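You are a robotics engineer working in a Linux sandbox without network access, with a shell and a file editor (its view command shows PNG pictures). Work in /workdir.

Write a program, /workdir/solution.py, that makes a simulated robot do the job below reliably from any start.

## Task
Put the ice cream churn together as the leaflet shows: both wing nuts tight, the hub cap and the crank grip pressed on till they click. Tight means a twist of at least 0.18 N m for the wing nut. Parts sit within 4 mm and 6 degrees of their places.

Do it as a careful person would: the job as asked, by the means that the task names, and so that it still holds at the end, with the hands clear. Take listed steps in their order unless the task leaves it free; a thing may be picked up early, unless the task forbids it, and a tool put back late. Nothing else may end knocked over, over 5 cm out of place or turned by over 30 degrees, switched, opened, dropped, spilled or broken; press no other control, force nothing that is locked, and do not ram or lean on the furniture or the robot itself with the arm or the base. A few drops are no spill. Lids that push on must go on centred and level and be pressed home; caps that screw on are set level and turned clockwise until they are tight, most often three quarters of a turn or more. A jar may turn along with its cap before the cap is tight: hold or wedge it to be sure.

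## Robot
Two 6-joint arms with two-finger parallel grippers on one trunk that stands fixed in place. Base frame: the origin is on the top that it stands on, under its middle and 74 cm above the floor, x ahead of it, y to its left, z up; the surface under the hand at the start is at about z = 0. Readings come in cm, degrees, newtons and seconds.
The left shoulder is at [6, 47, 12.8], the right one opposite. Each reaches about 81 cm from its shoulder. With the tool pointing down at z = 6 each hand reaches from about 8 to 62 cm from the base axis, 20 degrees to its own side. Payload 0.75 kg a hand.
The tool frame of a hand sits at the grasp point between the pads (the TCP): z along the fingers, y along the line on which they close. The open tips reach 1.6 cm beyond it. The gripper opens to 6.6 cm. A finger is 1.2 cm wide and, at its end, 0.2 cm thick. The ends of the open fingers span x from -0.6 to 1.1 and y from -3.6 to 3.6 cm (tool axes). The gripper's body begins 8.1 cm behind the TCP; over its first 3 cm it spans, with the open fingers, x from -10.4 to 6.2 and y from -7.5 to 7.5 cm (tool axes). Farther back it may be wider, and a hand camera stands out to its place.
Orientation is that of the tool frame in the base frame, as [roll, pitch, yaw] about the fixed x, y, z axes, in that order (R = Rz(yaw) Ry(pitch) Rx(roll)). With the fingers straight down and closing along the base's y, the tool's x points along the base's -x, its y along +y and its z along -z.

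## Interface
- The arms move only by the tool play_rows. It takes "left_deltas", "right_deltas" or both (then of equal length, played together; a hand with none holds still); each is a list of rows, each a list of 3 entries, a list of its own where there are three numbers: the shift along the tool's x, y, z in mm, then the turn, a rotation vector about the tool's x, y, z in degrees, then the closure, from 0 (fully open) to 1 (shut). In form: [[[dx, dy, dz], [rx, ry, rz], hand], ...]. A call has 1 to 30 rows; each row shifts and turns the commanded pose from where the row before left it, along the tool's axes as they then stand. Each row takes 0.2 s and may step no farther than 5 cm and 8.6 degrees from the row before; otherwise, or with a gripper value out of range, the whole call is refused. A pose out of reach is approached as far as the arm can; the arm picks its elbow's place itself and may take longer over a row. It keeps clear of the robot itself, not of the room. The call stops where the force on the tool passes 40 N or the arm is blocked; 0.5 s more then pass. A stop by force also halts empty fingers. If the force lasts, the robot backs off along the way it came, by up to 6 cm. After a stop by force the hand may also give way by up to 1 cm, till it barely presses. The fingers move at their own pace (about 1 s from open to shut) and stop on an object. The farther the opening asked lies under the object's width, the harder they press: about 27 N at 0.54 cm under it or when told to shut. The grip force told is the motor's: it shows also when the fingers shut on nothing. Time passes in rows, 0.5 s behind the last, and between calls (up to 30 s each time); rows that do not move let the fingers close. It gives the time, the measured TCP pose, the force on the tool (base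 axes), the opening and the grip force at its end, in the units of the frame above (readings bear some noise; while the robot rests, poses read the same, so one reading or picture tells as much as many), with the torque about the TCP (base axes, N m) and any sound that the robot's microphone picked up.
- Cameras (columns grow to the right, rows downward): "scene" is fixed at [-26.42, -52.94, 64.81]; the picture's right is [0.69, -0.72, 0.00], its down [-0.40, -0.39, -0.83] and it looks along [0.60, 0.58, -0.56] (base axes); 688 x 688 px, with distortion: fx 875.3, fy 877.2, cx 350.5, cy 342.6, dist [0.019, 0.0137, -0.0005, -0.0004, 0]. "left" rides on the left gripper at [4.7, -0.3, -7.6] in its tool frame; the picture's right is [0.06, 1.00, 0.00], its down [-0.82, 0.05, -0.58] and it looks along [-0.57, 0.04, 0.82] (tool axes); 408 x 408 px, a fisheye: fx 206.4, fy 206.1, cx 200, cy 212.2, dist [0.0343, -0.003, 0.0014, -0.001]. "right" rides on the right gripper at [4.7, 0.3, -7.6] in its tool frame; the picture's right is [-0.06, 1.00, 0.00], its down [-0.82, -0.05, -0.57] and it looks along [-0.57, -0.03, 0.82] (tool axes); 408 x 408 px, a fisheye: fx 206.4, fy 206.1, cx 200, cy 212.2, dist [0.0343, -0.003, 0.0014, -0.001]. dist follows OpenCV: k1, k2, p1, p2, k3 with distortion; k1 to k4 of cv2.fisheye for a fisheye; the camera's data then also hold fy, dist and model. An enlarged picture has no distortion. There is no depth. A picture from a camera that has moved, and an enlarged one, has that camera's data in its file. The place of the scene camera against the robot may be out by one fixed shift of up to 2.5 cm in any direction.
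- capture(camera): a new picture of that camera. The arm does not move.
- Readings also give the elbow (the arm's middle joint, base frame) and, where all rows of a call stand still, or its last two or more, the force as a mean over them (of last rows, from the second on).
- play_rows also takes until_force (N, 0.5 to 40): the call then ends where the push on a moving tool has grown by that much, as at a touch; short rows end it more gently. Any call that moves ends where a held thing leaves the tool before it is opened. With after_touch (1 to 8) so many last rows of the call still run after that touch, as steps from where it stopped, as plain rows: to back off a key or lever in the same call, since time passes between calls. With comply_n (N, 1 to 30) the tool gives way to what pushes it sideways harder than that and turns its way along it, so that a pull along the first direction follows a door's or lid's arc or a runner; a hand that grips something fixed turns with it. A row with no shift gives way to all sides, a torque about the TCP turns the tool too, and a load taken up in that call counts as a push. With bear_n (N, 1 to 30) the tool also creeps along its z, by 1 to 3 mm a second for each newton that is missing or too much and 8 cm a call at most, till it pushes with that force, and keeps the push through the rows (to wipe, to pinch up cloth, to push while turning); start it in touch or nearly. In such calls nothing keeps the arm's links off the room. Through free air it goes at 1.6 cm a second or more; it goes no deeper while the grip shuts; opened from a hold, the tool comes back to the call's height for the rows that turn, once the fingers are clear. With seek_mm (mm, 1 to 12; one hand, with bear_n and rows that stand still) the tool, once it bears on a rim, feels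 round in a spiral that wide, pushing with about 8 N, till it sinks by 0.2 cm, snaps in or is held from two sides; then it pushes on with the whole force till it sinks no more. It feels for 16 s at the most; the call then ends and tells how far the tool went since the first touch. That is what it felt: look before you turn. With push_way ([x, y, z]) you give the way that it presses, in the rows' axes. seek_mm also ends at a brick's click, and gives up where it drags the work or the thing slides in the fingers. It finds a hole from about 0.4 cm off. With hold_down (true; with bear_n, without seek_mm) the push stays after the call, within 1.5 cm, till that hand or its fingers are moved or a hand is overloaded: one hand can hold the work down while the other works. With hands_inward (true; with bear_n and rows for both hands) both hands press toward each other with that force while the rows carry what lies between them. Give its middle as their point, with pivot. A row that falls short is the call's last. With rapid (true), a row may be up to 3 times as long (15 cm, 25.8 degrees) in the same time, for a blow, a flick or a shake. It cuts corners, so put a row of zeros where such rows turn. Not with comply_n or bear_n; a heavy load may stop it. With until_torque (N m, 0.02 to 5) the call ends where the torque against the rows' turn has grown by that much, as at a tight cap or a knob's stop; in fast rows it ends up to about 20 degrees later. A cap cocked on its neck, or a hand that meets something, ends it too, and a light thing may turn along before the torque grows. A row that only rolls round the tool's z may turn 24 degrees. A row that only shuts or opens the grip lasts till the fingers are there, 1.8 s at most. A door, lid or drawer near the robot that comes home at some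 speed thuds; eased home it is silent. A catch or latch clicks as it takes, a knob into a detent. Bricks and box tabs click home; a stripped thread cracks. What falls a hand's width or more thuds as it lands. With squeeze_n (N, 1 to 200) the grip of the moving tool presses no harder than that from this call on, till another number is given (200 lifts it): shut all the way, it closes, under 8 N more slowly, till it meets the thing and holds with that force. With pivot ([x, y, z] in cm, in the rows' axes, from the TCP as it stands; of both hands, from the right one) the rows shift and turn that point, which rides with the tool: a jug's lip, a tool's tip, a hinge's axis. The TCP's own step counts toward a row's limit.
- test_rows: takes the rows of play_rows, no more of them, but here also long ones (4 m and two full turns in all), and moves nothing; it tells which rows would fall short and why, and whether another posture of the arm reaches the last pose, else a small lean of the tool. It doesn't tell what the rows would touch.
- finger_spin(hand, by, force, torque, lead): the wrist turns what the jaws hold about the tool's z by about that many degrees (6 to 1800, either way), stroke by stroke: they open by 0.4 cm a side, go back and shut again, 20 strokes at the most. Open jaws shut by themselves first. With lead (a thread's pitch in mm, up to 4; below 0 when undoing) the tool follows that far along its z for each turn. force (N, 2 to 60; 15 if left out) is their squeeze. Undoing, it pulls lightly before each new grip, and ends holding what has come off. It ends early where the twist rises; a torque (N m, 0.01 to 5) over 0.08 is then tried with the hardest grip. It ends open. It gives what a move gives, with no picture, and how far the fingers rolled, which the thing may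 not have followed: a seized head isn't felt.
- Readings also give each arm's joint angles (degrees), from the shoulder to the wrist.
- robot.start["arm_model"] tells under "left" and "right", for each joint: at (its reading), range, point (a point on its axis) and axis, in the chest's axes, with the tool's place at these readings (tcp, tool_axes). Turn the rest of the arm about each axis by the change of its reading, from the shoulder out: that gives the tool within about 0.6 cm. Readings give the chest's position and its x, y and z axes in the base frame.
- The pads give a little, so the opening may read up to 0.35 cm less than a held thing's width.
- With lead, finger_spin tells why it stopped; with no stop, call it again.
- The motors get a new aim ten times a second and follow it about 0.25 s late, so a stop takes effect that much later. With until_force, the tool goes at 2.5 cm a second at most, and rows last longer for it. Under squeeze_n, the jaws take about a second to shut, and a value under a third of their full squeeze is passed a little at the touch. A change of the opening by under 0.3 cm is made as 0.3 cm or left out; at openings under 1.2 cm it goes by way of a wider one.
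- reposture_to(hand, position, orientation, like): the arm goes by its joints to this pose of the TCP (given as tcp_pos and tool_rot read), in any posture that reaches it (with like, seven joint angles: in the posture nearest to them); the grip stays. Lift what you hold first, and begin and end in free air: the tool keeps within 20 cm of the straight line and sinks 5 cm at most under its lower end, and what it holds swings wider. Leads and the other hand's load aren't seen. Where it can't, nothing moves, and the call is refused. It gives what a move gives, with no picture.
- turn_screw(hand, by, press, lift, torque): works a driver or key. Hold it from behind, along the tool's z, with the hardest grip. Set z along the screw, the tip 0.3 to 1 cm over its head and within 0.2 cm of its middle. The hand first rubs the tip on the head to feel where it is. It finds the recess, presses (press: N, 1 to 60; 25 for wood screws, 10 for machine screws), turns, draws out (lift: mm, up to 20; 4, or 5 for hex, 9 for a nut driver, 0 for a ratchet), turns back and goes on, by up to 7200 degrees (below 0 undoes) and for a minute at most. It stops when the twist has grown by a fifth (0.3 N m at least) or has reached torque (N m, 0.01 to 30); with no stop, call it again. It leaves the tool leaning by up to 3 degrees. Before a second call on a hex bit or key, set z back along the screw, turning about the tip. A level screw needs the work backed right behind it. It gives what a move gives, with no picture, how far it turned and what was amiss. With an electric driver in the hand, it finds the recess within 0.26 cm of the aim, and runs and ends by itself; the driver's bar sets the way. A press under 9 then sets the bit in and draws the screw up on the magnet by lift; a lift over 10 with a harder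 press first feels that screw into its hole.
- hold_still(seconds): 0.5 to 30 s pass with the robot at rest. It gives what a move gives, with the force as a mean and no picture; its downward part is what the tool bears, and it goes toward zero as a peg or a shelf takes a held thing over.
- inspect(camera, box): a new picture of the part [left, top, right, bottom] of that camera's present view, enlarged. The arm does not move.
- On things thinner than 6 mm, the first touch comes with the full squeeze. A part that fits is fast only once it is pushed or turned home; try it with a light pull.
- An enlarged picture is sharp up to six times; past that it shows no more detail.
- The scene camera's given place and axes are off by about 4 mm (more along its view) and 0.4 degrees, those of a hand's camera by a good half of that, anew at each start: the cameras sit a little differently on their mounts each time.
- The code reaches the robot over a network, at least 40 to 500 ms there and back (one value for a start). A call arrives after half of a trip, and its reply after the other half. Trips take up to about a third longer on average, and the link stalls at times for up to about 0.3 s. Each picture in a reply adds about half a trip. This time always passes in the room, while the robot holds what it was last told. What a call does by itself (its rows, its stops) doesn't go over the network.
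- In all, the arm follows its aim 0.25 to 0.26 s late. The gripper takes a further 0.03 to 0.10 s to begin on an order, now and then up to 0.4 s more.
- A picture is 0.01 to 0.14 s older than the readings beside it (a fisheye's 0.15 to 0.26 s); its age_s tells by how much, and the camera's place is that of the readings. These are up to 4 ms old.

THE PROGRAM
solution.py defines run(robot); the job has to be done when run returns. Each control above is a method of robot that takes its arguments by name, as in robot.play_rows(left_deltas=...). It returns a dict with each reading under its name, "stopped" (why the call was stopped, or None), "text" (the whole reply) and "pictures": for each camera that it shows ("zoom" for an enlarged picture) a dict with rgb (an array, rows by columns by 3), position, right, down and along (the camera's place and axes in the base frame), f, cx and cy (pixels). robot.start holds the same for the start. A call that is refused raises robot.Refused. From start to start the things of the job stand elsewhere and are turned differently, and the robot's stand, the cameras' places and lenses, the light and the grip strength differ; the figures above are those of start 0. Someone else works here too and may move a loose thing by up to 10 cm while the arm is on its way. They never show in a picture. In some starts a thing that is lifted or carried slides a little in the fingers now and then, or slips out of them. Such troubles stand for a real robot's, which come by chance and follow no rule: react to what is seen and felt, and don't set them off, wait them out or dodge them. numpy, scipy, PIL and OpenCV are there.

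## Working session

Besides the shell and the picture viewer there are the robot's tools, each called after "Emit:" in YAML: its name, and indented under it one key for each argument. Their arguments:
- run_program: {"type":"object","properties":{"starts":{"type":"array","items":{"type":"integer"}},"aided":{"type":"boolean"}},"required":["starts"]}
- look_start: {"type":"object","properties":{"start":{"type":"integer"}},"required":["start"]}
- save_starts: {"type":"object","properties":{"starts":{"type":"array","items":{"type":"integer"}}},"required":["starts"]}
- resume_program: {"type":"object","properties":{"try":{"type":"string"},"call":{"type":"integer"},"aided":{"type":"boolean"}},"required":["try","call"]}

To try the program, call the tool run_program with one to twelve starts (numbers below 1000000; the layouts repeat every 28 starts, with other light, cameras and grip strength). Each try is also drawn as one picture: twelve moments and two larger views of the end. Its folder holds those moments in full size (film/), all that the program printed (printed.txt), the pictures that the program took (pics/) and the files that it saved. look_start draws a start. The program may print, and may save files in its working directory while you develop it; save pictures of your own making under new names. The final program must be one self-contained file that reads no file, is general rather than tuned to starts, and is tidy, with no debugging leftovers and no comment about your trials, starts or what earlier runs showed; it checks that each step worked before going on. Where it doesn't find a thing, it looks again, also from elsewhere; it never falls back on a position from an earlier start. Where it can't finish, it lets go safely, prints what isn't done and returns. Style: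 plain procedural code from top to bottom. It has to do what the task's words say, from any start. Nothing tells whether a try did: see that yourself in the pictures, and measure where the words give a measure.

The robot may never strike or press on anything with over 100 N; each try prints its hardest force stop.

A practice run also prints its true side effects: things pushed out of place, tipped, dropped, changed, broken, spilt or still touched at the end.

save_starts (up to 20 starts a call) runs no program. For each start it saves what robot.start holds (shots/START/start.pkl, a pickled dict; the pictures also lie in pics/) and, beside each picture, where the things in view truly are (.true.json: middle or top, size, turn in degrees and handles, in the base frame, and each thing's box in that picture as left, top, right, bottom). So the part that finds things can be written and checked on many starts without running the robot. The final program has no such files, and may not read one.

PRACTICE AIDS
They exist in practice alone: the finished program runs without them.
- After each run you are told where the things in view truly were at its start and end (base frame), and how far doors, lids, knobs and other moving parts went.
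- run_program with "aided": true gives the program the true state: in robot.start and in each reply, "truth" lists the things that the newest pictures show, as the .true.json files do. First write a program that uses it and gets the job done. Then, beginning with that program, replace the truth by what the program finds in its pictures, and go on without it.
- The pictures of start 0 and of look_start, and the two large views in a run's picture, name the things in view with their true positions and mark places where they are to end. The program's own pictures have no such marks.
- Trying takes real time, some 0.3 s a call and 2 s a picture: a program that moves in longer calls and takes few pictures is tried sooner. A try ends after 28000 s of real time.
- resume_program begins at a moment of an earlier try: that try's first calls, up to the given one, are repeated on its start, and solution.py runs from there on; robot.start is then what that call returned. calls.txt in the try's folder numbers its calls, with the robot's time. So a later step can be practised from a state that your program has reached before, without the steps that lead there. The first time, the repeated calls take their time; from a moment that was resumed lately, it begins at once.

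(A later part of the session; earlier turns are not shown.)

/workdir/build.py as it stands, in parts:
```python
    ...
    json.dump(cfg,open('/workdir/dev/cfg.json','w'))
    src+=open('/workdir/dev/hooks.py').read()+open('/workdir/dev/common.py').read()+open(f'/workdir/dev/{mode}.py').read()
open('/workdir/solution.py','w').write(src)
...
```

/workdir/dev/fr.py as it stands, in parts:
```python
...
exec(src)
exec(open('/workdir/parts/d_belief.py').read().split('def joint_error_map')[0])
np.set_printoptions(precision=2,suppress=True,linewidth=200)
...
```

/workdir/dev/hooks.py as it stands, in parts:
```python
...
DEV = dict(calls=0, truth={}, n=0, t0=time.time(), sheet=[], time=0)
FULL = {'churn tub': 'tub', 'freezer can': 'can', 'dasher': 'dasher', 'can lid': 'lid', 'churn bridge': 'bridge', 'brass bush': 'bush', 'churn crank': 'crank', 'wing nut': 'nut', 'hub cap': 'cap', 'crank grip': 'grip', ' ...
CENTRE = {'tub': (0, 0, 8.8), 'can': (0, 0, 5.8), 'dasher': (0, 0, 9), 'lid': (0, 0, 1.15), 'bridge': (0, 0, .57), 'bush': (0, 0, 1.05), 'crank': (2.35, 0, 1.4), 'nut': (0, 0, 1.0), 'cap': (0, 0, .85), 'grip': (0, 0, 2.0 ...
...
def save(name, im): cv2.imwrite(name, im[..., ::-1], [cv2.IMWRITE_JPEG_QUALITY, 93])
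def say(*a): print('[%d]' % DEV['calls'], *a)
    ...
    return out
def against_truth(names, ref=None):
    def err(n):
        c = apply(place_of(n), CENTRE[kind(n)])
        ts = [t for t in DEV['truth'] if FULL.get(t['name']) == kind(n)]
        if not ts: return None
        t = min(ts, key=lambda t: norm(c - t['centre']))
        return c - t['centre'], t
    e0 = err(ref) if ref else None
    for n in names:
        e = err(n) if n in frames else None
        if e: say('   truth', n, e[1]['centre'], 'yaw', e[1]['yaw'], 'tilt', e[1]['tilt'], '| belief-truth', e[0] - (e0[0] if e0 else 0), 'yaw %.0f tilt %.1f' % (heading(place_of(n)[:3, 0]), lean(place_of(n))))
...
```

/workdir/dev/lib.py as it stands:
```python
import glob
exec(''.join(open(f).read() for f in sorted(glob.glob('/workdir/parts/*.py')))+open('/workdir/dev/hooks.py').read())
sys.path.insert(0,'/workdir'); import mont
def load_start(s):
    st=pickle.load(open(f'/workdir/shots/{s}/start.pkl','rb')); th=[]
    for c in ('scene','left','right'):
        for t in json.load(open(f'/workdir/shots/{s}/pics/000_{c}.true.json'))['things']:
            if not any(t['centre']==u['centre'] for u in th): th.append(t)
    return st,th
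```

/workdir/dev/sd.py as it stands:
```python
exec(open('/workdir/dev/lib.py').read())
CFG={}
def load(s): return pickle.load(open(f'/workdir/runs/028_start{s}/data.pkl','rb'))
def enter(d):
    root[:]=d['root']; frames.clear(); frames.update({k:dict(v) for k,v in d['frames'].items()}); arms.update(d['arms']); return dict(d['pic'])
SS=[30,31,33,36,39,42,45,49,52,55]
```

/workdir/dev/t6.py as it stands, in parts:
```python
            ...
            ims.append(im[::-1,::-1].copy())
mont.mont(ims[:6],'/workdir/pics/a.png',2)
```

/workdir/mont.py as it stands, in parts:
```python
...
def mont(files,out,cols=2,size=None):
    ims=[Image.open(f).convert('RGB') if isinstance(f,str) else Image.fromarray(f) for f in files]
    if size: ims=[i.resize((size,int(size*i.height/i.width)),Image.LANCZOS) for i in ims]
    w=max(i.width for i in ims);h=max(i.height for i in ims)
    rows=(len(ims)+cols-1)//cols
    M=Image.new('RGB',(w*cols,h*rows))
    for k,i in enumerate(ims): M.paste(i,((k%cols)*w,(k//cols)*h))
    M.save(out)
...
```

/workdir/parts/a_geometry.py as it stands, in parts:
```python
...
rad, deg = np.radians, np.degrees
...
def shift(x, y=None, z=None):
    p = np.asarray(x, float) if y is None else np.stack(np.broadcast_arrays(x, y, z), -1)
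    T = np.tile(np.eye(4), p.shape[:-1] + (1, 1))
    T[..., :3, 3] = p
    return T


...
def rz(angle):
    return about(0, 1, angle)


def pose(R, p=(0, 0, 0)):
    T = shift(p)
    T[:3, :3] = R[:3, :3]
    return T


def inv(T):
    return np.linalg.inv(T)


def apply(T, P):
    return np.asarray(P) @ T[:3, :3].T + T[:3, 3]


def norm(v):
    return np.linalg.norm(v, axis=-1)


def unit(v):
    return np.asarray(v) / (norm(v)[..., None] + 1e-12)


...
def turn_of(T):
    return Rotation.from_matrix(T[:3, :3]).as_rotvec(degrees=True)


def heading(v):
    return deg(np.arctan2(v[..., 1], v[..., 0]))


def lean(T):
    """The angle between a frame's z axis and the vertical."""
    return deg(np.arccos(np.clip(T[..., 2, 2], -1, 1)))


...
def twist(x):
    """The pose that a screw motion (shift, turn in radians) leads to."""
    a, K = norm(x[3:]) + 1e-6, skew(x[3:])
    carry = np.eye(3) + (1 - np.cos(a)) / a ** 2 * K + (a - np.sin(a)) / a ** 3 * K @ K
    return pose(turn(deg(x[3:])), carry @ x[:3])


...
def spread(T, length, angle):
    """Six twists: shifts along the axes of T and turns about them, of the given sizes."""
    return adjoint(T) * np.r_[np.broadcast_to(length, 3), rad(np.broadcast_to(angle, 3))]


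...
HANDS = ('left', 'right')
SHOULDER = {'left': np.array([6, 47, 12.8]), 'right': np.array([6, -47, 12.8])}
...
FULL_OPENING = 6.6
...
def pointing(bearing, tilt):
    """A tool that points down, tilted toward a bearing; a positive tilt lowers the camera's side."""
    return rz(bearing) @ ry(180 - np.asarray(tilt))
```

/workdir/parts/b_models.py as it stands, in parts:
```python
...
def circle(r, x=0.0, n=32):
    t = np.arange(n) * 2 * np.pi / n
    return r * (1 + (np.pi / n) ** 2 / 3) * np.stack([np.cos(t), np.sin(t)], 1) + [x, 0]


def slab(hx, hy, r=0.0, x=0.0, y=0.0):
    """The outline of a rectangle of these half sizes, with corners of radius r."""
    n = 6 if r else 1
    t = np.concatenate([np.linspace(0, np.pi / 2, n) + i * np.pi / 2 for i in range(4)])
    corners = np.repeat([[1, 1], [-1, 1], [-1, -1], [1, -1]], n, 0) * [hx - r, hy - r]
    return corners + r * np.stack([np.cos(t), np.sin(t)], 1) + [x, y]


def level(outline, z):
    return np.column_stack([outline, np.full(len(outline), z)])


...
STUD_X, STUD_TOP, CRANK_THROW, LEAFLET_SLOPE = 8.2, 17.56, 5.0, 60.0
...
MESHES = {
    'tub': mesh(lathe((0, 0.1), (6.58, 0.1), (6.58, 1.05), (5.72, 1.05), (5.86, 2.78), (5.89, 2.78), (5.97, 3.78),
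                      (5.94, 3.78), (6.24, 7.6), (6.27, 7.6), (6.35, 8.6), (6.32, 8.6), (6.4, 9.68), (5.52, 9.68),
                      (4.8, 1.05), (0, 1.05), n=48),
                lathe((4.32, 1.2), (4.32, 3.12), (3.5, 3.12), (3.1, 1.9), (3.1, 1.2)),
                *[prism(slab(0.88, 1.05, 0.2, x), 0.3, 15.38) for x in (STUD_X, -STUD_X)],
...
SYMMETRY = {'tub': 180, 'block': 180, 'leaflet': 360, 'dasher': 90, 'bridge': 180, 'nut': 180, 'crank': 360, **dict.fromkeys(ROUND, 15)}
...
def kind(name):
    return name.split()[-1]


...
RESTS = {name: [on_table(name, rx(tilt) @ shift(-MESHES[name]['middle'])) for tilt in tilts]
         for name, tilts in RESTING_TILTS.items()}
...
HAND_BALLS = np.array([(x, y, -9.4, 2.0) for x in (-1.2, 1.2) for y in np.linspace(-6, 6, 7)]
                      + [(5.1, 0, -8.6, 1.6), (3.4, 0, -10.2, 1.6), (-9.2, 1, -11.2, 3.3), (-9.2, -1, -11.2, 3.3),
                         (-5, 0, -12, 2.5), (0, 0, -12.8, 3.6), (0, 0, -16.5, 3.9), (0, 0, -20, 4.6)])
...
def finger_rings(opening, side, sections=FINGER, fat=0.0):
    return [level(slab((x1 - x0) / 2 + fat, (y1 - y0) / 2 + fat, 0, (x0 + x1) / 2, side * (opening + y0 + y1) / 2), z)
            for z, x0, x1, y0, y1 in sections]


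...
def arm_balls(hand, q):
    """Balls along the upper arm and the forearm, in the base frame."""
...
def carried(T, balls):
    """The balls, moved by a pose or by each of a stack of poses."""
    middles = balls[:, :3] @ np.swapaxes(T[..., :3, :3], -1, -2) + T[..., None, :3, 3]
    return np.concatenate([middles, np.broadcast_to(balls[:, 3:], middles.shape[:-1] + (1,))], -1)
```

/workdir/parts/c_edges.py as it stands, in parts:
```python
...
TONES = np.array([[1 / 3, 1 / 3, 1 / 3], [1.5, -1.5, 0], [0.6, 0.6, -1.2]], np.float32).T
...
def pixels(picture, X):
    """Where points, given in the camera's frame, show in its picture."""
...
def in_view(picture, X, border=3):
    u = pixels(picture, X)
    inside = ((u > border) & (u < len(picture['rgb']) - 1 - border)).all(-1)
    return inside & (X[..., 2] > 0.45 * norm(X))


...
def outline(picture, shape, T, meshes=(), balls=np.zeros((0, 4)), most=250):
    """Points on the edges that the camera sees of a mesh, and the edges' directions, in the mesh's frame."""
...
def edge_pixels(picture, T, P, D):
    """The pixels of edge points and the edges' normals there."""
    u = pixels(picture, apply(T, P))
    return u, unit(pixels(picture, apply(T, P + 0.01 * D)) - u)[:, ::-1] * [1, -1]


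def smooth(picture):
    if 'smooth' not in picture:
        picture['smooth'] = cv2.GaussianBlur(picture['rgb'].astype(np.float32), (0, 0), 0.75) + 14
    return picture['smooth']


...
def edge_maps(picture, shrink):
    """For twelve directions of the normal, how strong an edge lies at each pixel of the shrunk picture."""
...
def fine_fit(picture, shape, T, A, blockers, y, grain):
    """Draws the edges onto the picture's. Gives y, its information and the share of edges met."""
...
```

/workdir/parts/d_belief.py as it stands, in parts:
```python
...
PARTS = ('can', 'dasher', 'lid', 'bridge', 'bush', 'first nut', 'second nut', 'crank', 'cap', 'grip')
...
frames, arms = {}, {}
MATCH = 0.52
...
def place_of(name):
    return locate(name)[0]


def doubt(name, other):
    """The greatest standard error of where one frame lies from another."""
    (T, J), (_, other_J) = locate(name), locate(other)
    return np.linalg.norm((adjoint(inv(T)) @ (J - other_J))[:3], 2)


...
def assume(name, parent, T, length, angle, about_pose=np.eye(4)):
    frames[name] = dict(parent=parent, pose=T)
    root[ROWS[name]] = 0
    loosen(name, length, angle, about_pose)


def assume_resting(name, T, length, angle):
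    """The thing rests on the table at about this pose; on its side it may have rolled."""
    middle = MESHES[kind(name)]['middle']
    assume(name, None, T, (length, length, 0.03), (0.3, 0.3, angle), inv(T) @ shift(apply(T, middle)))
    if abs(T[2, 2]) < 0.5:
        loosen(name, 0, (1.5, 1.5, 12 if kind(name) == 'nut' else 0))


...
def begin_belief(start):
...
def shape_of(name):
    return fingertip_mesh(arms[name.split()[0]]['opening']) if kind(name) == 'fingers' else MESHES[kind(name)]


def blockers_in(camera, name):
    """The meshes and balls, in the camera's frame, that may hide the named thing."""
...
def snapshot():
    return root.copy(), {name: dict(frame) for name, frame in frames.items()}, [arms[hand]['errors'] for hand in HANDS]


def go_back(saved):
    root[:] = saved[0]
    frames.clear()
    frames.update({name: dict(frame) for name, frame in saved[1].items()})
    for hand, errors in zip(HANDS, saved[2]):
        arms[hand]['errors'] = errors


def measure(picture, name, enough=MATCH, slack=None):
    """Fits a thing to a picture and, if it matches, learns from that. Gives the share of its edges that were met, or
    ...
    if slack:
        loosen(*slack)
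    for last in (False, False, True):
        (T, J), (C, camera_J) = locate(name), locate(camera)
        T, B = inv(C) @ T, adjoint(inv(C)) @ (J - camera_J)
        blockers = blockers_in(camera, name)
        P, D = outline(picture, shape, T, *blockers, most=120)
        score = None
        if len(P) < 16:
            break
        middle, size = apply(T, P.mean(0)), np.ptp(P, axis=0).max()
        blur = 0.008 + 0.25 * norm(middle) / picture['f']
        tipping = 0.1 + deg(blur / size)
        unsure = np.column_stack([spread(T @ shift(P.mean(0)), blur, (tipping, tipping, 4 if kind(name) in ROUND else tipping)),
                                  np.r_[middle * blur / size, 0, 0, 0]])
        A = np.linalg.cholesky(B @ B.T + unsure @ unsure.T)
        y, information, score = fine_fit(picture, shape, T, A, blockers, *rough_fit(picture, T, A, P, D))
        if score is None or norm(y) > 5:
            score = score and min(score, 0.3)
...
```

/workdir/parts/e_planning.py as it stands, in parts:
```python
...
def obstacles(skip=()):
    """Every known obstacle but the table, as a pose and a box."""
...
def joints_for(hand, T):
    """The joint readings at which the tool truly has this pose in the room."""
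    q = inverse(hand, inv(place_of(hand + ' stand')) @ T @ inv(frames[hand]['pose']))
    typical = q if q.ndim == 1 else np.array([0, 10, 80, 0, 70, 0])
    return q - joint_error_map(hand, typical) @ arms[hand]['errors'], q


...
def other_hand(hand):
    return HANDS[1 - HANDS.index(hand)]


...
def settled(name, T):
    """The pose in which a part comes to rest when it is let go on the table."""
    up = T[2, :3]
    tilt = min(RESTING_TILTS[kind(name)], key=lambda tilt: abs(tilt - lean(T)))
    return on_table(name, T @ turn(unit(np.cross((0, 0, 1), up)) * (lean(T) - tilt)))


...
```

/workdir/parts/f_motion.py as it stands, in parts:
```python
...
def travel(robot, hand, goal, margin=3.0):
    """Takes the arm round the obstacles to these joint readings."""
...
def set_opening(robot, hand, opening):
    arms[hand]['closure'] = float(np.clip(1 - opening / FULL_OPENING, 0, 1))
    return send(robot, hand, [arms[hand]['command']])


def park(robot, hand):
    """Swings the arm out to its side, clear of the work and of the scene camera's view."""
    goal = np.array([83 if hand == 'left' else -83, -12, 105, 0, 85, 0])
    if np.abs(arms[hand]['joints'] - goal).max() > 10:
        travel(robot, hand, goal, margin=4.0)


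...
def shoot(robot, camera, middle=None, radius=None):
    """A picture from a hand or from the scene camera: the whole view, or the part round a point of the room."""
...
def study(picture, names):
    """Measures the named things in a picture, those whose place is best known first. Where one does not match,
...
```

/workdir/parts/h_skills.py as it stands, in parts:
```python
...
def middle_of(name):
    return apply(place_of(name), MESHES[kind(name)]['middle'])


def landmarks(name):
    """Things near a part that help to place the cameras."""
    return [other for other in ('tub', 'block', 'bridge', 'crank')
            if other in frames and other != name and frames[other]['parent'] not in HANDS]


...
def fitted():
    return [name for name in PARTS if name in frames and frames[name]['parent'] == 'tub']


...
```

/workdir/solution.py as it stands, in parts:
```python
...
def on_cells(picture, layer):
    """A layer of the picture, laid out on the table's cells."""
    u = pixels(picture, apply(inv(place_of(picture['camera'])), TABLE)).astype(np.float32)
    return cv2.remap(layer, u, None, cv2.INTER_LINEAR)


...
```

```bash
cd /workdir; cat > parts/g_search.py <<'EOF'


# ---------------------------------------------------------------- finding things

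CELL = 0.4
TABLE = np.stack(np.broadcast_arrays(np.arange(0, 80, CELL)[:, None], np.arange(-72, 72, CELL), 0.5), -1)
BALL = unit(np.vstack([level(circle(1, n=8), z) for z in (-0.9, 0, 0.9)])) * 1.05
LARGE = ('tub', 'block', 'bridge', 'can', 'dasher')
# Bounds on the brightness, redness and yellowness of the small parts, against the table's.
COLOURS = {'lid': ((-0.2, -0.26, -0.38), (1, -0.03, -0.03)), 'bush': ((-2, -0.25, 0.2), (1, 0.4, 2)),
           'nut': ((-1, -0.4, -0.7), (2, -0.04, -0.12)), 'crank': ((-2, 0.05, -0.45), (0.3, 2, 0.5)),
           'cap': ((-3, -0.3, -0.6), (-0.4, 0.03, -0.05)), 'grip': ((-0.6, -0.04, -0.06), (0.3, 0.22, 0.35))}
# Places of the tool from which the hands' cameras between them see all of the table.
STATIONS = (('left', 25, 14), ('right', 26, -22), ('left', 42, 22), ('right', 42, -16), ('left', 30, 50), ('right', 40, -40),
            ('left', 46, 46), ('right', 18, -8), ('left', 18, 26), ('right', 50, -28), ('left', 40, 2), ('right', 32, 2))


def cells_behind(eye, points):
    """The rows and columns of the table's cells that lie behind points, as seen from the eye."""
    shadow = eye + (points - eye) * eye[2] / np.maximum(eye[2] - points[..., 2:], 1)
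    return ((shadow - TABLE[0, 0])[..., :2] / CELL).round().astype(np.int32)


def table_in_sight(picture):
    """Which cells of the table lie open to the camera?"""
    camera = picture['camera']
    covers = [apply(T, np.vstack([level(slab(hx + 0.7, hy + 0.7, r + 0.7, x), z) for z in (z0, z1 + 0.4)]))
              for T, (x, hx, hy, r, z0, z1) in obstacles()]
    for hand in HANDS:
        T = place_of(hand)
        covers += [apply(T, np.vstack(finger_rings(arms[hand]['opening'], side, fat=0.25))) for side in (1, -1)]
        if camera != hand + ' camera':
            balls = np.vstack([carried(T, HAND_BALLS), arm_balls(hand, arms[hand]['joints'])])
            covers += [ball[:3] + BALL * (ball[3] + 0.5) for ball in balls]
    hidden = np.zeros(TABLE.shape[:2], np.uint8)
    for points in covers:
        cv2.fillConvexPoly(hidden, cv2.convexHull(cells_behind(place_of(camera)[:3, 3], points)[:, ::-1].copy()), 1)
    return (hidden == 0) & in_view(picture, apply(inv(place_of(camera)), TABLE))


def on_cells(picture, layer):
    """A layer of the picture, laid out on the table's cells."""
    u = pixels(picture, apply(inv(place_of(picture['camera'])), TABLE)).astype(np.float32)
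    return cv2.remap(layer, u, None, cv2.INTER_LINEAR)


def paper_map(picture):
    """The camera's place and, for each cell, whether it looks like paper (1) or like the table (-1)."""
    cells, yellow = table_in_sight(picture), on_cells(picture, np.log(smooth(picture)) @ TONES[:, 2])
    wood = np.median(yellow[cells & (TABLE[..., 0] < 45) & (np.abs(TABLE[..., 1]) < 45)])
    return place_of(picture['camera'])[:3, 3], np.pad(np.clip((wood - yellow - 0.15) / 0.1, -1, 1) * cells, 1)


def place_leaflet(maps):
    """Finds the foot of the leaflet, which faces the robot, in the paper maps of several pictures."""
    across, up = [a.ravel() for a in np.meshgrid(np.arange(-24.5, 25), np.arange(-3.5, 4))]
    points = np.stack([across, np.where(up > 0, up * np.cos(rad(LEAFLET_SLOPE)), up), np.maximum(up, 0) * np.sin(rad(LEAFLET_SLOPE))], 1)
    signs = np.where((np.abs(across) < 21) & (up > 0), 1, -1)
    places = np.stack(np.meshgrid(np.arange(38, 66, 0.7), np.arange(-35, 45, 1.0), 0), -1).reshape(-1, 3)
    best = -np.inf, None
    for yaw in np.arange(-102, -77, 2):
        votes = 0
        for eye, paper in maps:
            cells = np.clip(cells_behind(eye, places[:, None] + apply(rz(yaw), points)) + 1, 0, np.array(paper.shape) - 1)
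            votes = votes + paper[cells[..., 0], cells[..., 1]] @ signs
        best = max(best, (votes.max(), shift(places[votes.argmax()]) @ rz(yaw)), key=lambda pair: pair[0])
    assume('leaflet', None, best[1], 0, 0)


def spots(picture, apart):
    """Places on the open table, within reach, where edges of several directions meet; the plainest first."""
    cells = table_in_sight(picture) & (np.minimum(*[norm(TABLE - SHOULDER[hand]) for hand in HANDS]) < 70)
    maps = np.array([cv2.GaussianBlur(on_cells(picture, layer) * cells, (0, 0), 0.9 / CELL) for layer in edge_maps(picture, 1)])
    strength = np.sqrt(maps * np.roll(maps, 6, 0)).mean(0) * cells
    found = []
    while strength.max() > 0.16:
        found.append(TABLE.reshape(-1, 3)[strength.argmax()])
        strength[norm(TABLE - found[-1]) < apart] = 0
    return found


def guesses(picture, name, centre, reach):
    """Tries a thing's outline, however it may rest, at all places within reach of a point. Gives matches and poses."""
    shape, view = MESHES[kind(name)], inv(place_of(picture['camera']))
    scale = picture['f'] / norm(apply(view, centre))
    shrink = int(np.clip(scale * shape['radius'] / 13, 1, 8))
    maps, step = edge_maps(picture, shrink), 1.7 * shrink / scale
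    offsets = np.stack(np.meshgrid(*[np.arange(-reach, reach + step, step)] * 2, [0]), -1).reshape(-1, 3)
    found = []
    for rest in RESTS[kind(name)]:
        period = SYMMETRY[kind(name)] if abs(rest[2, 2]) > 0.9 else 360
        for yaw in np.arange(0, period, min(deg(2 * step / shape['radius']), 15)):
            T = shift(centre * (1, 1, 0)) @ rz(yaw) @ rest
            P, D = outline(picture, shape, view @ T, most=60)
            if len(P) < 12:
                continue
            bins = np.round(heading(edge_pixels(picture, view @ T, P, D)[1]) / 15).astype(int) % 12
            u = (pixels(picture, (apply(view @ T, P) + (offsets @ view[:3, :3].T)[:, None]).astype(np.float32)) + 0.5) / shrink
            inside = ((u > 0) & (u < maps.shape[1])).all(-1)
            u = u.astype(int) * inside[..., None]
            match = np.where(inside, maps[bins, u[..., 1], u[..., 0]], 0.3).mean(1)
            found.append((match.max(), shift(offsets[match.argmax()]) @ T))
    return found


def colour_fits(picture, name, T):
    """Has the picture the part's colour at this pose?"""
    if kind(name) not in COLOURS:
        return True
    shape, T = MESHES[kind(name)], inv(place_of(picture['camera'])) @ T
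    corners = pixels(picture, apply(T, shape['points'])).clip(-2000, 2000).round().astype(np.int32)
    mask = np.zeros(picture['rgb'].shape[:2], np.uint8)
    for face in shape['faces']:
        cv2.fillConvexPoly(mask, corners[face], 1)
    apart, tones = cv2.distanceTransform(1 - mask, cv2.DIST_L2, 3), np.log(smooth(picture)) @ TONES
    colour = np.median(tones[apart == 0], 0) - np.median(tones[(apart > 0) & (apart < 0.6 * np.sqrt(mask.sum()) + 2)], 0)
    return (colour > COLOURS[kind(name)][0]).all() and (colour < COLOURS[kind(name)][1]).all()


def refined(picture, name, T):
    """Fits a guess closely. Gives the share of its edges met, less something for what is hidden, and its pose."""
    shape, view = MESHES[kind(name)], inv(place_of(picture['camera']))
    A = spread(view @ shift(apply(T, shape['middle'])), (0.3, 0.3, 0.7), (2, 2, 5))
    if abs(T[2, 2]) < 0.5:
        A = np.linalg.cholesky(A @ A.T + np.outer(*[spread(view @ T, 0, 12)[:, 5]] * 2))
    blockers = blockers_in(picture['camera'], name)
    y, _, score = fine_fit(picture, shape, view @ T, A, blockers, np.zeros(6), 3)
    T = twist(A @ y) @ view @ T
    shown = len(outline(picture, shape, T, *blockers, most=400)[0]) / max(len(outline(picture, shape, T, most=400)[0]), 1)
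    if not score or not in_view(picture, apply(T, shape['middle'])):
        return 0, inv(view) @ T
    return score * min(0.55 + 0.6 * shown, 1) - 0.04 * (lean(inv(view) @ T) > 135), inv(view) @ T


def best_guess(picture, name, centres, reach):
    """The best of a few unlike guesses, closely fitted."""
    tried = []
    for match, T in sorted((guess for centre in centres for guess in guesses(picture, name, centre, reach)), key=lambda guess: -guess[0]):
        if match > 0.45 and len(tried) < 5 and all(norm((T - U)[:3, 3]) > 2 or norm(turn_of(inv(T) @ U)) > 25 for U in tried):
            tried.append(T)
    fits = sorted((refined(picture, name, T) for T in tried), key=lambda fit: -fit[0])
    return next((fit for fit in fits if fit[0] > MATCH and colour_fits(picture, name, fit[1])), (0, None))


def recognise(picture, names, centre):
    """Which of the named things lies near this point in an enlarged picture? It is then measured and believed."""
    if picture is None:
        return None
    names = {kind(name): name for name in reversed(names)}.values()
    score, T, name = max((best_guess(picture, name, [centre], 2.5) + (name,) for name in names), key=lambda fit: fit[0])
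    say('  recognise', picture['camera'], centre, name, '%.2f' % score); debug_picture(picture, name, T)
    if score < (MATCH + 0.03 if name == 'grip' else MATCH + 0.09):
        return None
    saved = snapshot()
    assume_resting(name, settled(name, T), 3, 10)
    if (measure(picture, name) or 0) < MATCH:
        return go_back(saved)
    return name


def missing(names=('tub', 'block') + PARTS):
    return [name for name in names if name not in frames]


def search(robot, camera, ruled_out, near=None):
    """Looks for the missing things in a camera's view: the large by their outlines, the small spot by spot."""
    picture = shoot(robot, camera)
    study(picture, landmarks())
    for name in missing(LARGE):
        score, T = best_guess(picture, name, spots(picture, 10), 8)
        if score:
            middle = apply(T, MESHES[name]['middle'])
            recognise(shoot(robot, camera, middle, 1.25 * MESHES[name]['radius']), [name], middle)
    places = spots(picture, 3.5)
    for spot in sorted(places, key=lambda spot: norm(spot - near)) if near is not None else places:
        small = [name for name in missing() if name not in LARGE]
        if small and all(norm(spot - other) > 2 for other in ruled_out) and table_in_sight(picture)[tuple(cells_behind(spot, spot))]:
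            if any(best_guess(picture, name, [spot], 2)[0] for name in small):
                if not recognise(shoot(robot, camera, spot, 5.5), small, spot):
                    ruled_out.append(spot)
EOF
cat > dev/t9.py <<'EOF'
exec(open('/workdir/dev/sd.py').read())
L=json.load(open('/workdir/dev/layouts.json'))
for s in range(int(sys.argv[1]),28,2):
    st,th=load_start(s); th=th+L[str(s)]
    begin_belief(st); t0=time.time()
    pics=[dict(st['pictures'][cam],camera=cam if cam=='scene' else cam+' camera') for cam in ('scene','left','right')]
    sc,T=best_guess(pics[0],'tub',spots(pics[0],10),8)
    if sc: assume_resting('tub',settled('tub',T),3,10)
    r=[measure(p,'tub') for p in pics] if sc else None
    place_leaflet([paper_map(p) for p in pics]); T=place_of('leaflet')
    t=[t for t in th if FULL.get(t['name'])=='leaflet']; tt=[t for t in th if FULL.get(t['name'])=='tub'][0]
    print(s,'tub %.2f'%sc,np.array(r,float),(apply(place_of('tub'),CENTRE['tub'])-tt['centre']) if sc else '','leaflet',apply(T,CENTRE['leaflet'])[:2]-(t[0]['centre'][:2] if t else 0),'%.0f'%(heading(T[:3,0])-(t[0]['yaw'] if t else 0)),'%.0fs'%(time.time()-t0),flush=True)
EOF
export OMP_NUM_THREADS=1; (python dev/t9.py 0 > /tmp/a.txt & python dev/t9.py 1 > /tmp/b.txt; wait); cat /tmp/a.txt /tmp/b.txt
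```

```text
0 tub 0.75 [0.75 0.72 0.73] [-0.08  0.2  -0.1 ] leaflet [-0.77  0.33] -1 4s
2 tub 0.75 [0.76 0.71  nan] [ 0.52  0.51 -0.1 ] leaflet [63.05 26.  ] -90 4s
4 tub 0.76 [0.75 0.78 0.75] [ 0.33 -0.22 -0.1 ] leaflet [0.35 0.  ] 0 4s
6 tub 0.73 [0.73 0.79 0.75] [ 0.39 -0.51 -0.1 ] leaflet [ 0.64 -1.26] -1 4s
8 tub 0.74 [0.75 0.77 0.71] [ 0.1  -0.34 -0.1 ] leaflet [-0.55 -0.1 ] 1 4s
10 tub 0.73 [0.73 0.77 0.62] [ 0.22  0.02 -0.1 ] leaflet [-0.35 -1.  ] 0 4s
12 tub 0.75 [0.75  nan 0.7 ] [ 0.75  0.15 -0.1 ] leaflet [60.95  1.  ] -90 5s
14 tub 0.70 [0.73 0.77 0.77] [ 0.22  0.43 -0.1 ] leaflet [ 0.34 -0.16] 1 4s
16 tub 0.76 [0.75 0.78 0.72] [-0.78 -0.3  -0.1 ] leaflet [-1.05  0.  ] 0 4s
18 tub 0.75 [0.73 0.67 0.71] [ 0.84  0.3  -0.1 ] leaflet [61.65  3.  ] -90 4s
20 tub 0.77 [0.77 0.59 0.72] [ 0.39 -0.76 -0.1 ] leaflet [63.05 -6.  ] -90 4s
22 tub 0.69 [0.74 0.72 0.75] [ 0.48 -0.04 -0.1 ] leaflet [ 0.33 -1.53] 0 4s
24 tub 0.73 [0.73 0.71 0.6 ] [ 0.88 -0.48 -0.1 ] leaflet [ 0.85 -0.2 ] 0 5s
26 tub 0.76 [0.75 0.79 0.72] [ 0.51  0.81 -0.1 ] leaflet [0.35 0.  ] 0 4s
1 tub 0.76 [0.76 0.75 0.74] [-0.09  0.74 -0.1 ] leaflet [-0.36  0.44] -1 4s
3 tub 0.73 [0.72 0.78 0.61] [ 1.07  0.23 -0.1 ] leaflet [0.74 1.24] 1 4s
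5 tub 0.69 [0.73  nan 0.74] [-0.19  0.04 -0.1 ] leaflet [63.05 -9.  ] -90 4s
7 tub 0.76 [0.77 0.75  nan] [-0.35  1.49 -0.1 ] leaflet [62.34 25.66] -92 5s
9 tub 0.77 [0.78 0.78  nan] [-0.28  0.17 -0.1 ] leaflet [-0.3  -0.31] -6 4s
11 tub 0.72 [0.73 0.79  nan] [ 0.87 -0.02 -0.1 ] leaflet [63.05 24.  ] -90 4s
13 tub 0.74 [0.76  nan 0.68] [ 0.48  0.4  -0.1 ] leaflet [63.05 -7.  ] -90 5s
15 tub 0.00 nan  leaflet [ 0.44 -1.34] -2 4s
17 tub 0.78 [0.77 0.76 0.68] [ 0.54 -0.38 -0.1 ] leaflet [-6.47 -4.23] 1 4s
19 tub 0.73 [0.75 0.76 0.66] [-0.82  0.49 -0.1 ] leaflet [-0.96  0.96] -1 5s
21 tub 0.74 [0.74 0.78 0.73] [-0.69  0.13 -0.1 ] leaflet [-1.26 -1.94] -1 4s
23 tub 0.00 nan  leaflet [-0.45 -1.6 ] 0 4s
25 tub 0.76 [0.75 0.77 0.75] [ 1.35  0.99 -0.1 ] leaflet [10.76 -2.34] -9 5s
27 tub 0.72 [0.73 0.43 0.73] [-0.16  0.31 -0.1 ] leaflet [56.73 -1.33] -86 5s
```

```bash
cd /workdir; cat > dev/t10.py <<'EOF'
exec(open('/workdir/dev/sd.py').read())
ims=[]
for s in (17,25,9):
    st,th=load_start(s); begin_belief(st)
    pics=[dict(st['pictures'][cam],camera=cam if cam=='scene' else cam+' camera') for cam in ('scene','left','right')]
    sc,T=best_guess(pics[0],'tub',spots(pics[0],10),8); assume_resting('tub',settled('tub',T),3,10); [measure(p,'tub') for p in pics]
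    ims+=[on_cells(p,p['rgb'])[::-1,::-1].copy() for p in pics]+[np.repeat((paper_map(p)[1][::-1,::-1,None]*127+128).astype(np.uint8),3,2) for p in pics]
    print([t for t in th if 'churn leaflet' in t['name']])
mont.mont(ims,'/workdir/pics/a.png',3)
EOF
python dev/t10.py
```

```text
[{'name': 'ice cream churn leaflet', 'centre': [56.9, 3.9, 13.3], 'size': [42.0, 19.3, 26.5], 'yaw': -87.0, 'tilt': 0, 'foot_top_z': [0.0, 26.5], 'box': [139, -12, 527, 187]}]
[{'name': 'ice cream churn leaflet', 'centre': [62.0, 14.0, 13.3], 'size': [42.0, 19.3, 26.5], 'yaw': -89.0, 'tilt': 0, 'foot_top_z': [0.0, 26.5], 'box': [426, 193, 608, 440]}]
[{'name': 'ice cream churn leaflet', 'centre': [56.3, 9.3, 13.3], 'size': [42.0, 19.3, 26.5], 'yaw': -90.0, 'tilt': 0, 'foot_top_z': [0.0, 26.5], 'box': [-2, 137, 258, 439]}]
```

View /workdir/pics/a.png

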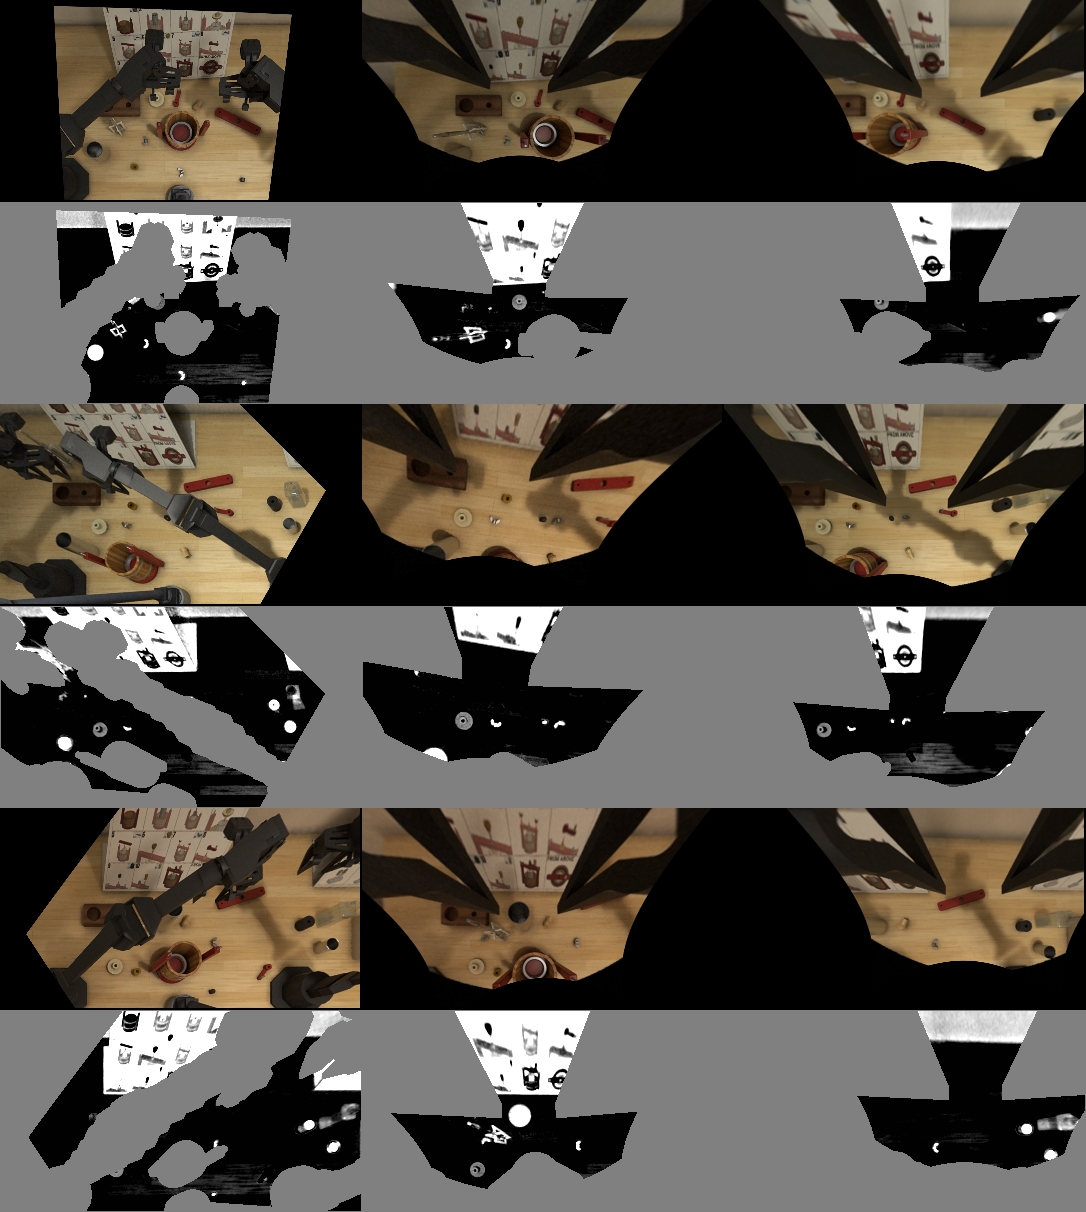

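```bash
cd /workdir; python - <<'EOF'
p='/workdir/parts/g_search.py'; s=open(p).read()
s=s.replace("""    signs = np.where((np.abs(across) < 21) & (up > 0), 1, -1)
""","""    inside = (np.abs(across) < 21) & (up > 0)
""").replace("""            votes = votes + paper[cells[..., 0], cells[..., 1]] @ signs
""","""            seen = paper[cells[..., 0], cells[..., 1]]
            votes = votes + np.where(inside, seen, -2 * np.maximum(seen, 0)).sum(1)
""").replace("if len(P) < 12:","if len(P) < 6:")
a=s.index('def missing(')
s=s[:a]+'''def missing(names=('tub', 'block') + PARTS):
    return [name for name in names if name not in frames]


def find_large(robot, camera, picture, name):
    score, T = best_guess(picture, name, spots(picture, 10), 8)
    if score:
        middle = apply(T, MESHES[name]['middle'])
        recognise(shoot(robot, camera, middle, 1.25 * MESHES[name]['radius']), [name], middle)


def worth_a_look(picture, name, spot):
    match, T = max(guesses(picture, name, spot, 2), key=lambda guess: guess[0], default=(0, None))
    return match > 0.5 and colour_fits(picture, name, T)


def search(robot, camera, near):
    """Looks for the missing things in a camera's view: the large by their outlines, the small spot by spot."""
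    picture = shoot(robot, camera)
    study(picture, landmarks())
    for name in missing(LARGE):
        find_large(robot, camera, picture, name)
    for spot in sorted(spots(picture, 3.5), key=lambda spot: norm((spot - near)[:2])):
        small = [name for name in missing() if name not in LARGE]
        if table_in_sight(picture)[tuple(cells_behind(spot, spot))] and any(worth_a_look(picture, name, spot) for name in small):
            recognise(shoot(robot, camera, spot, 5.5), small, spot)


def go_to_station(robot, hand, x, y):
    T = shift(x, y, 27) @ pointing(heading((x, y, 0) - SHOULDER[hand]) / 2, 0)
    park(robot, other_hand(hand))
    set_opening(robot, hand, FULL_OPENING)
    travel(robot, hand, joints_for(hand, T)[0])


def find(robot, names, near):
    """Looks for things with the scene camera and then, station by station, with the hands. Gives whether it found them."""
    search(robot, 'scene', near)
    for hand, x, y in sorted(STATIONS, key=lambda station: norm(station[1:] - near[:2])):
        if missing(names):
            go_to_station(robot, hand, x, y)
            search(robot, hand, near)
    if missing(names):
        park(robot, hand)
        search(robot, 'scene', near)
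    return not missing(names)


def survey(robot):
    """Places the cameras, the tub and the leaflet, and then the parts."""
    first = {hand: dict(robot.start['pictures'][hand], camera=hand + ' camera') for hand in HANDS}
    find_large(robot, 'scene', dict(robot.start['pictures']['scene'], camera='scene'), 'tub')
    for hand in HANDS:
        study(first[hand], [hand + ' fingers', 'tub'])
    maps = [paper_map(first[hand]) for hand in HANDS if 'tub' in frames and doubt('tub', hand + ' camera') < 0.5]
    maps.append(paper_map(dict(robot.start['pictures']['scene'], camera='scene')))
    for hand in HANDS:
        park(robot, hand)
    place_leaflet(maps + [paper_map(shoot(robot, 'scene'))] * 2)
    find(robot, ('tub',) + PARTS, np.array([25, 0, 0]))
'''
open(p,'w').write(s)

p='/workdir/parts/d_belief.py'; s=open(p).read()
s=s.replace("""        if len(P) < 16:
            break
""","""        if len(P) < 16 or (doubt(name, camera) > 1 and in_view(picture, apply(T, shape['points'])).mean() < 0.75):
            break
""")
open(p,'w').write(s)

p='/workdir/parts/h_skills.py'; s=open(p).read()
s=s.replace('''def landmarks(name):
    """Things near a part that help to place the cameras."""''','''def landmarks(name=None):
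    """Things besides the named one that help to place the cameras."""''')
open(p,'w').write(s)

p='/workdir/parts/f_motion.py'; s=open(p).read()
s=s.replace("-12, 105, 0, 85, 0])","-15, 100, 0, 88, 0])")
open(p,'w').write(s)
p='/workdir/dev/hooks.py'; s=open(p).read()
s=s.replace("def against_truth(","""def debug_picture(pic, name, T):
    im = np.clip(255 * (pic['rgb'] / 255.) ** 0.7, 0, 255).astype(np.uint8)
    if T is not None:
        V = inv(place_of(pic['camera'])) @ T
        for x, y in np.round(pixels(pic, apply(V, outline(pic, shape_of(name), V, most=600)[0]))).astype(int): im[y, x] = (0, 255, 0)
    DEV['n'] += 1; os.makedirs('looks', exist_ok=True); save('looks/%03d.jpg' % DEV['n'], im); say('  pic', DEV['n'])
def against_truth(""")
open(p,'w').write(s)
EOF
cat > dev/t11.py <<'EOF'
exec(open('/workdir/dev/sd.py').read())
SM=('lid','bush','first nut','second nut','crank','cap','grip')
for s in SS[int(sys.argv[1])::2]:
    miss_=[];fa=0;n_=0;t=time.time()
    for d in load(s):
        if d['tag'] not in('whole','scene'): continue
        pic=enter(d); true={n:middle_of(n) for n in SM}
        for n in SM: frames.pop(n)
        sp=spots(pic,3.5); cells=table_in_sight(pic)
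        for n in SM:
            i,j=((true[n]-TABLE[0,0])[:2]/CELL).round().astype(int)
            if cells[i-3:i+4,j-3:j+4].all():
                n_+=1
                if not any(norm((p-true[n])[:2])<3.5 and worth_a_look(pic,n,p) for p in sp): miss_.append((d['tag'],n,round(norm(true[n]-place_of(pic['camera'])[:3,3]))))
        if d['tag']=='scene': f=[p for p in sp if min(norm((p-q)[:2]) for q in true.values())>5]; fa=(len(f),[sum(worth_a_look(pic,n,p) for p in f) for n in SM[:3]+SM[4:]])
    print(s,n_,miss_,fa,round(time.time()-t),flush=True)
EOF
export OMP_NUM_THREADS=1; (python dev/t11.py 0 > /tmp/a.txt & python dev/t11.py 1 > /tmp/b.txt; wait); cat /tmp/a.txt /tmp/b.txt; (python dev/t9.py 0 > /tmp/a.txt & python dev/t9.py 1 > /tmp/b.txt; wait); cat /tmp/a.txt /tmp/b.txt | sed 's/tub.*leaflet//' | tr '\n' ';'; cat dev/t5.py
```

```text
30 24 [('whole', 'cap', 46), ('whole', 'grip', 36), ('whole', 'cap', 56)] (36, [np.int64(0), np.int64(1), np.int64(1), np.int64(13), np.int64(0), np.int64(17)]) 11
33 17 [('whole', 'cap', 39)] (53, [np.int64(1), np.int64(4), np.int64(2), np.int64(21), np.int64(3), np.int64(19)]) 13
39 26 [('whole', 'cap', 45), ('whole', 'first nut', 52), ('whole', 'cap', 48), ('whole', 'second nut', 50)] (0, [0, 0, 0, 0, 0, 0]) 3
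45 21 [('whole', 'cap', 55)] (14, [np.int64(0), np.int64(0), np.int64(1), np.int64(0), np.int64(1), np.int64(3)]) 5
52 26 [('scene', 'cap', 163)] (23, [np.int64(0), np.int64(0), np.int64(2), np.int64(0), np.int64(5), np.int64(4)]) 6
31 19 [('scene', 'first nut', 158), ('scene', 'cap', 159), ('whole', 'cap', 54), ('whole', 'grip', 34)] (27, [np.int64(0), np.int64(0), np.int64(4), np.int64(1), np.int64(3), np.int64(7)]) 6
36 20 [('scene', 'grip', 104), ('whole', 'cap', 43), ('whole', 'cap', 50)] (5, [np.int64(0), np.int64(0), np.int64(0), np.int64(0), np.int64(0), np.int64(0)]) 3
42 20 [('whole', 'bush', 35), ('whole', 'second nut', 53), ('whole', 'cap', 39)] (16, [np.int64(1), np.int64(0), np.int64(3), np.int64(0), np.int64(2), np.int64(2)]) 5
49 19 [('scene', 'cap', 184)] (27, [np.int64(0), np.int64(0), np.int64(2), np.int64(2), np.int64(4), np.int64(8)]) 7
55 14 [] (30, [np.int64(0), np.int64(3), np.int64(1), np.int64(8), np.int64(0), np.int64(15)]) 9
0  [ 0.64 -1.34] 1 5s;2  [63.05 25.  ] -90 5s;4  [0.35 0.  ] 0 5s;6  [ 0.64 -0.26] -1 5s;8  [ 0.15 -0.1 ] 1 5s;10  [0.35 0.  ] 0 4s;12  [62.35  1.  ] -90 5s;14  [ 0.34 -0.16] 1 4s;16  [-1.05  0.  ] 0 4s;18  [61.65  3.  ] -90 5s;20  [63.05 -6.  ] -90 5s;22  [ 0.33 -0.53] 0 4s;24  [0.13 0.13] -4 5s;26  [0.35 0.  ] 0 4s;1  [-0.36  0.44] -1 5s;3  [1.43 0.57] 3 5s;5  [63.05 -9.  ] -90 5s;7  [61.64 24.66] -92 5s;9  [-0.96  0.36] -2 4s;11  [63.05 24.  ] -90 5s;13  [63.05 -1.  ] -90 5s;15  [ 0.44 -0.34] -2 4s;17  [ 0.54 -0.56] -1 4s;19  [-0.96  0.96] -1 5s;21  [-1.26 -1.94] -1 4s;23  [-0.45 -0.6 ] 0 4s;25  [-0.36  1.34] 1 4s;27  [56.73 -1.33] -86 5s;exec(open('/workdir/dev/lib.py').read()); exec(open('/workdir/dev/common.py').read())
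L=json.load(open('/workdir/dev/layouts.json'))
SE={'can':(1.8,10.5),'dasher':(2.18,13),'lid':(12.74,9.3),'bridge':(15.62,6.3),'bush':(16,6),'nut':(16.75,2.8),'crank':(18,4),'cap':(19.3,2.5),'grip':(18.7,4)}
for s in map(int,sys.argv[1:]) if len(sys.argv)>1 else range(28):
    st,_=load_start(s); begin_belief(st)
    nuts=['first nut','second nut']
    for t in L[str(s)]:
        if t['name'] in FULL:
            k=FULL[t['name']]; n=nuts.pop(0) if k=='nut' else k
            rest(n,truth_poses(t)[0],0.1,1)
    out=[]; t0=time.time()
    for n in PARTS:
        z,rise=SE[kind(n)]; x={'first nut':8.2,'second nut':-8.2,'grip':5}.get(n,0)
        local=shift(x,0,z)@(equal_frames('bush' if kind(n)=='nut' else n) if n!='crank' else rz(np.array([0,180])))
        seats=place_of('tub')@local
        done=[m for m in PARTS if frames[m]['parent']=='tub']
        skip={'can':[],'dasher':[]}.get(n,[])
        def sc(hand,tools):
            c=pose_costs(hand,seats[:,None]@tools,rise,opening_for(n,1.0),obstacles([n])).min(0)
            if kind(n)=='nut': c=c+np.where(lean(tools)<165,np.inf,(180-lean(tools))/5)
            return c
        legs=[]
        try:
            for _ in range(5):
                hand,same,g,stop,c=plan_move(n,sc); legs.append('%s%d'%(hand[0],round(deg(np.arctan2(-g[2,0],-g[2,2])))))
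                if not legs[1:]: c0=c
                if stop is None: break
                assume(n,None,settled(n,stop[0]),0.1,1)
            out.append('%s %s %.0f'%(kind(n),'>'.join(legs),c0))
        except Setback as e: out.append('%s FAIL'%n.upper())
        assume(n,'tub',local[0],0.1,1)
    print(s,'%.0fs'%(time.time()-t0),' | '.join(out),flush=True)
```

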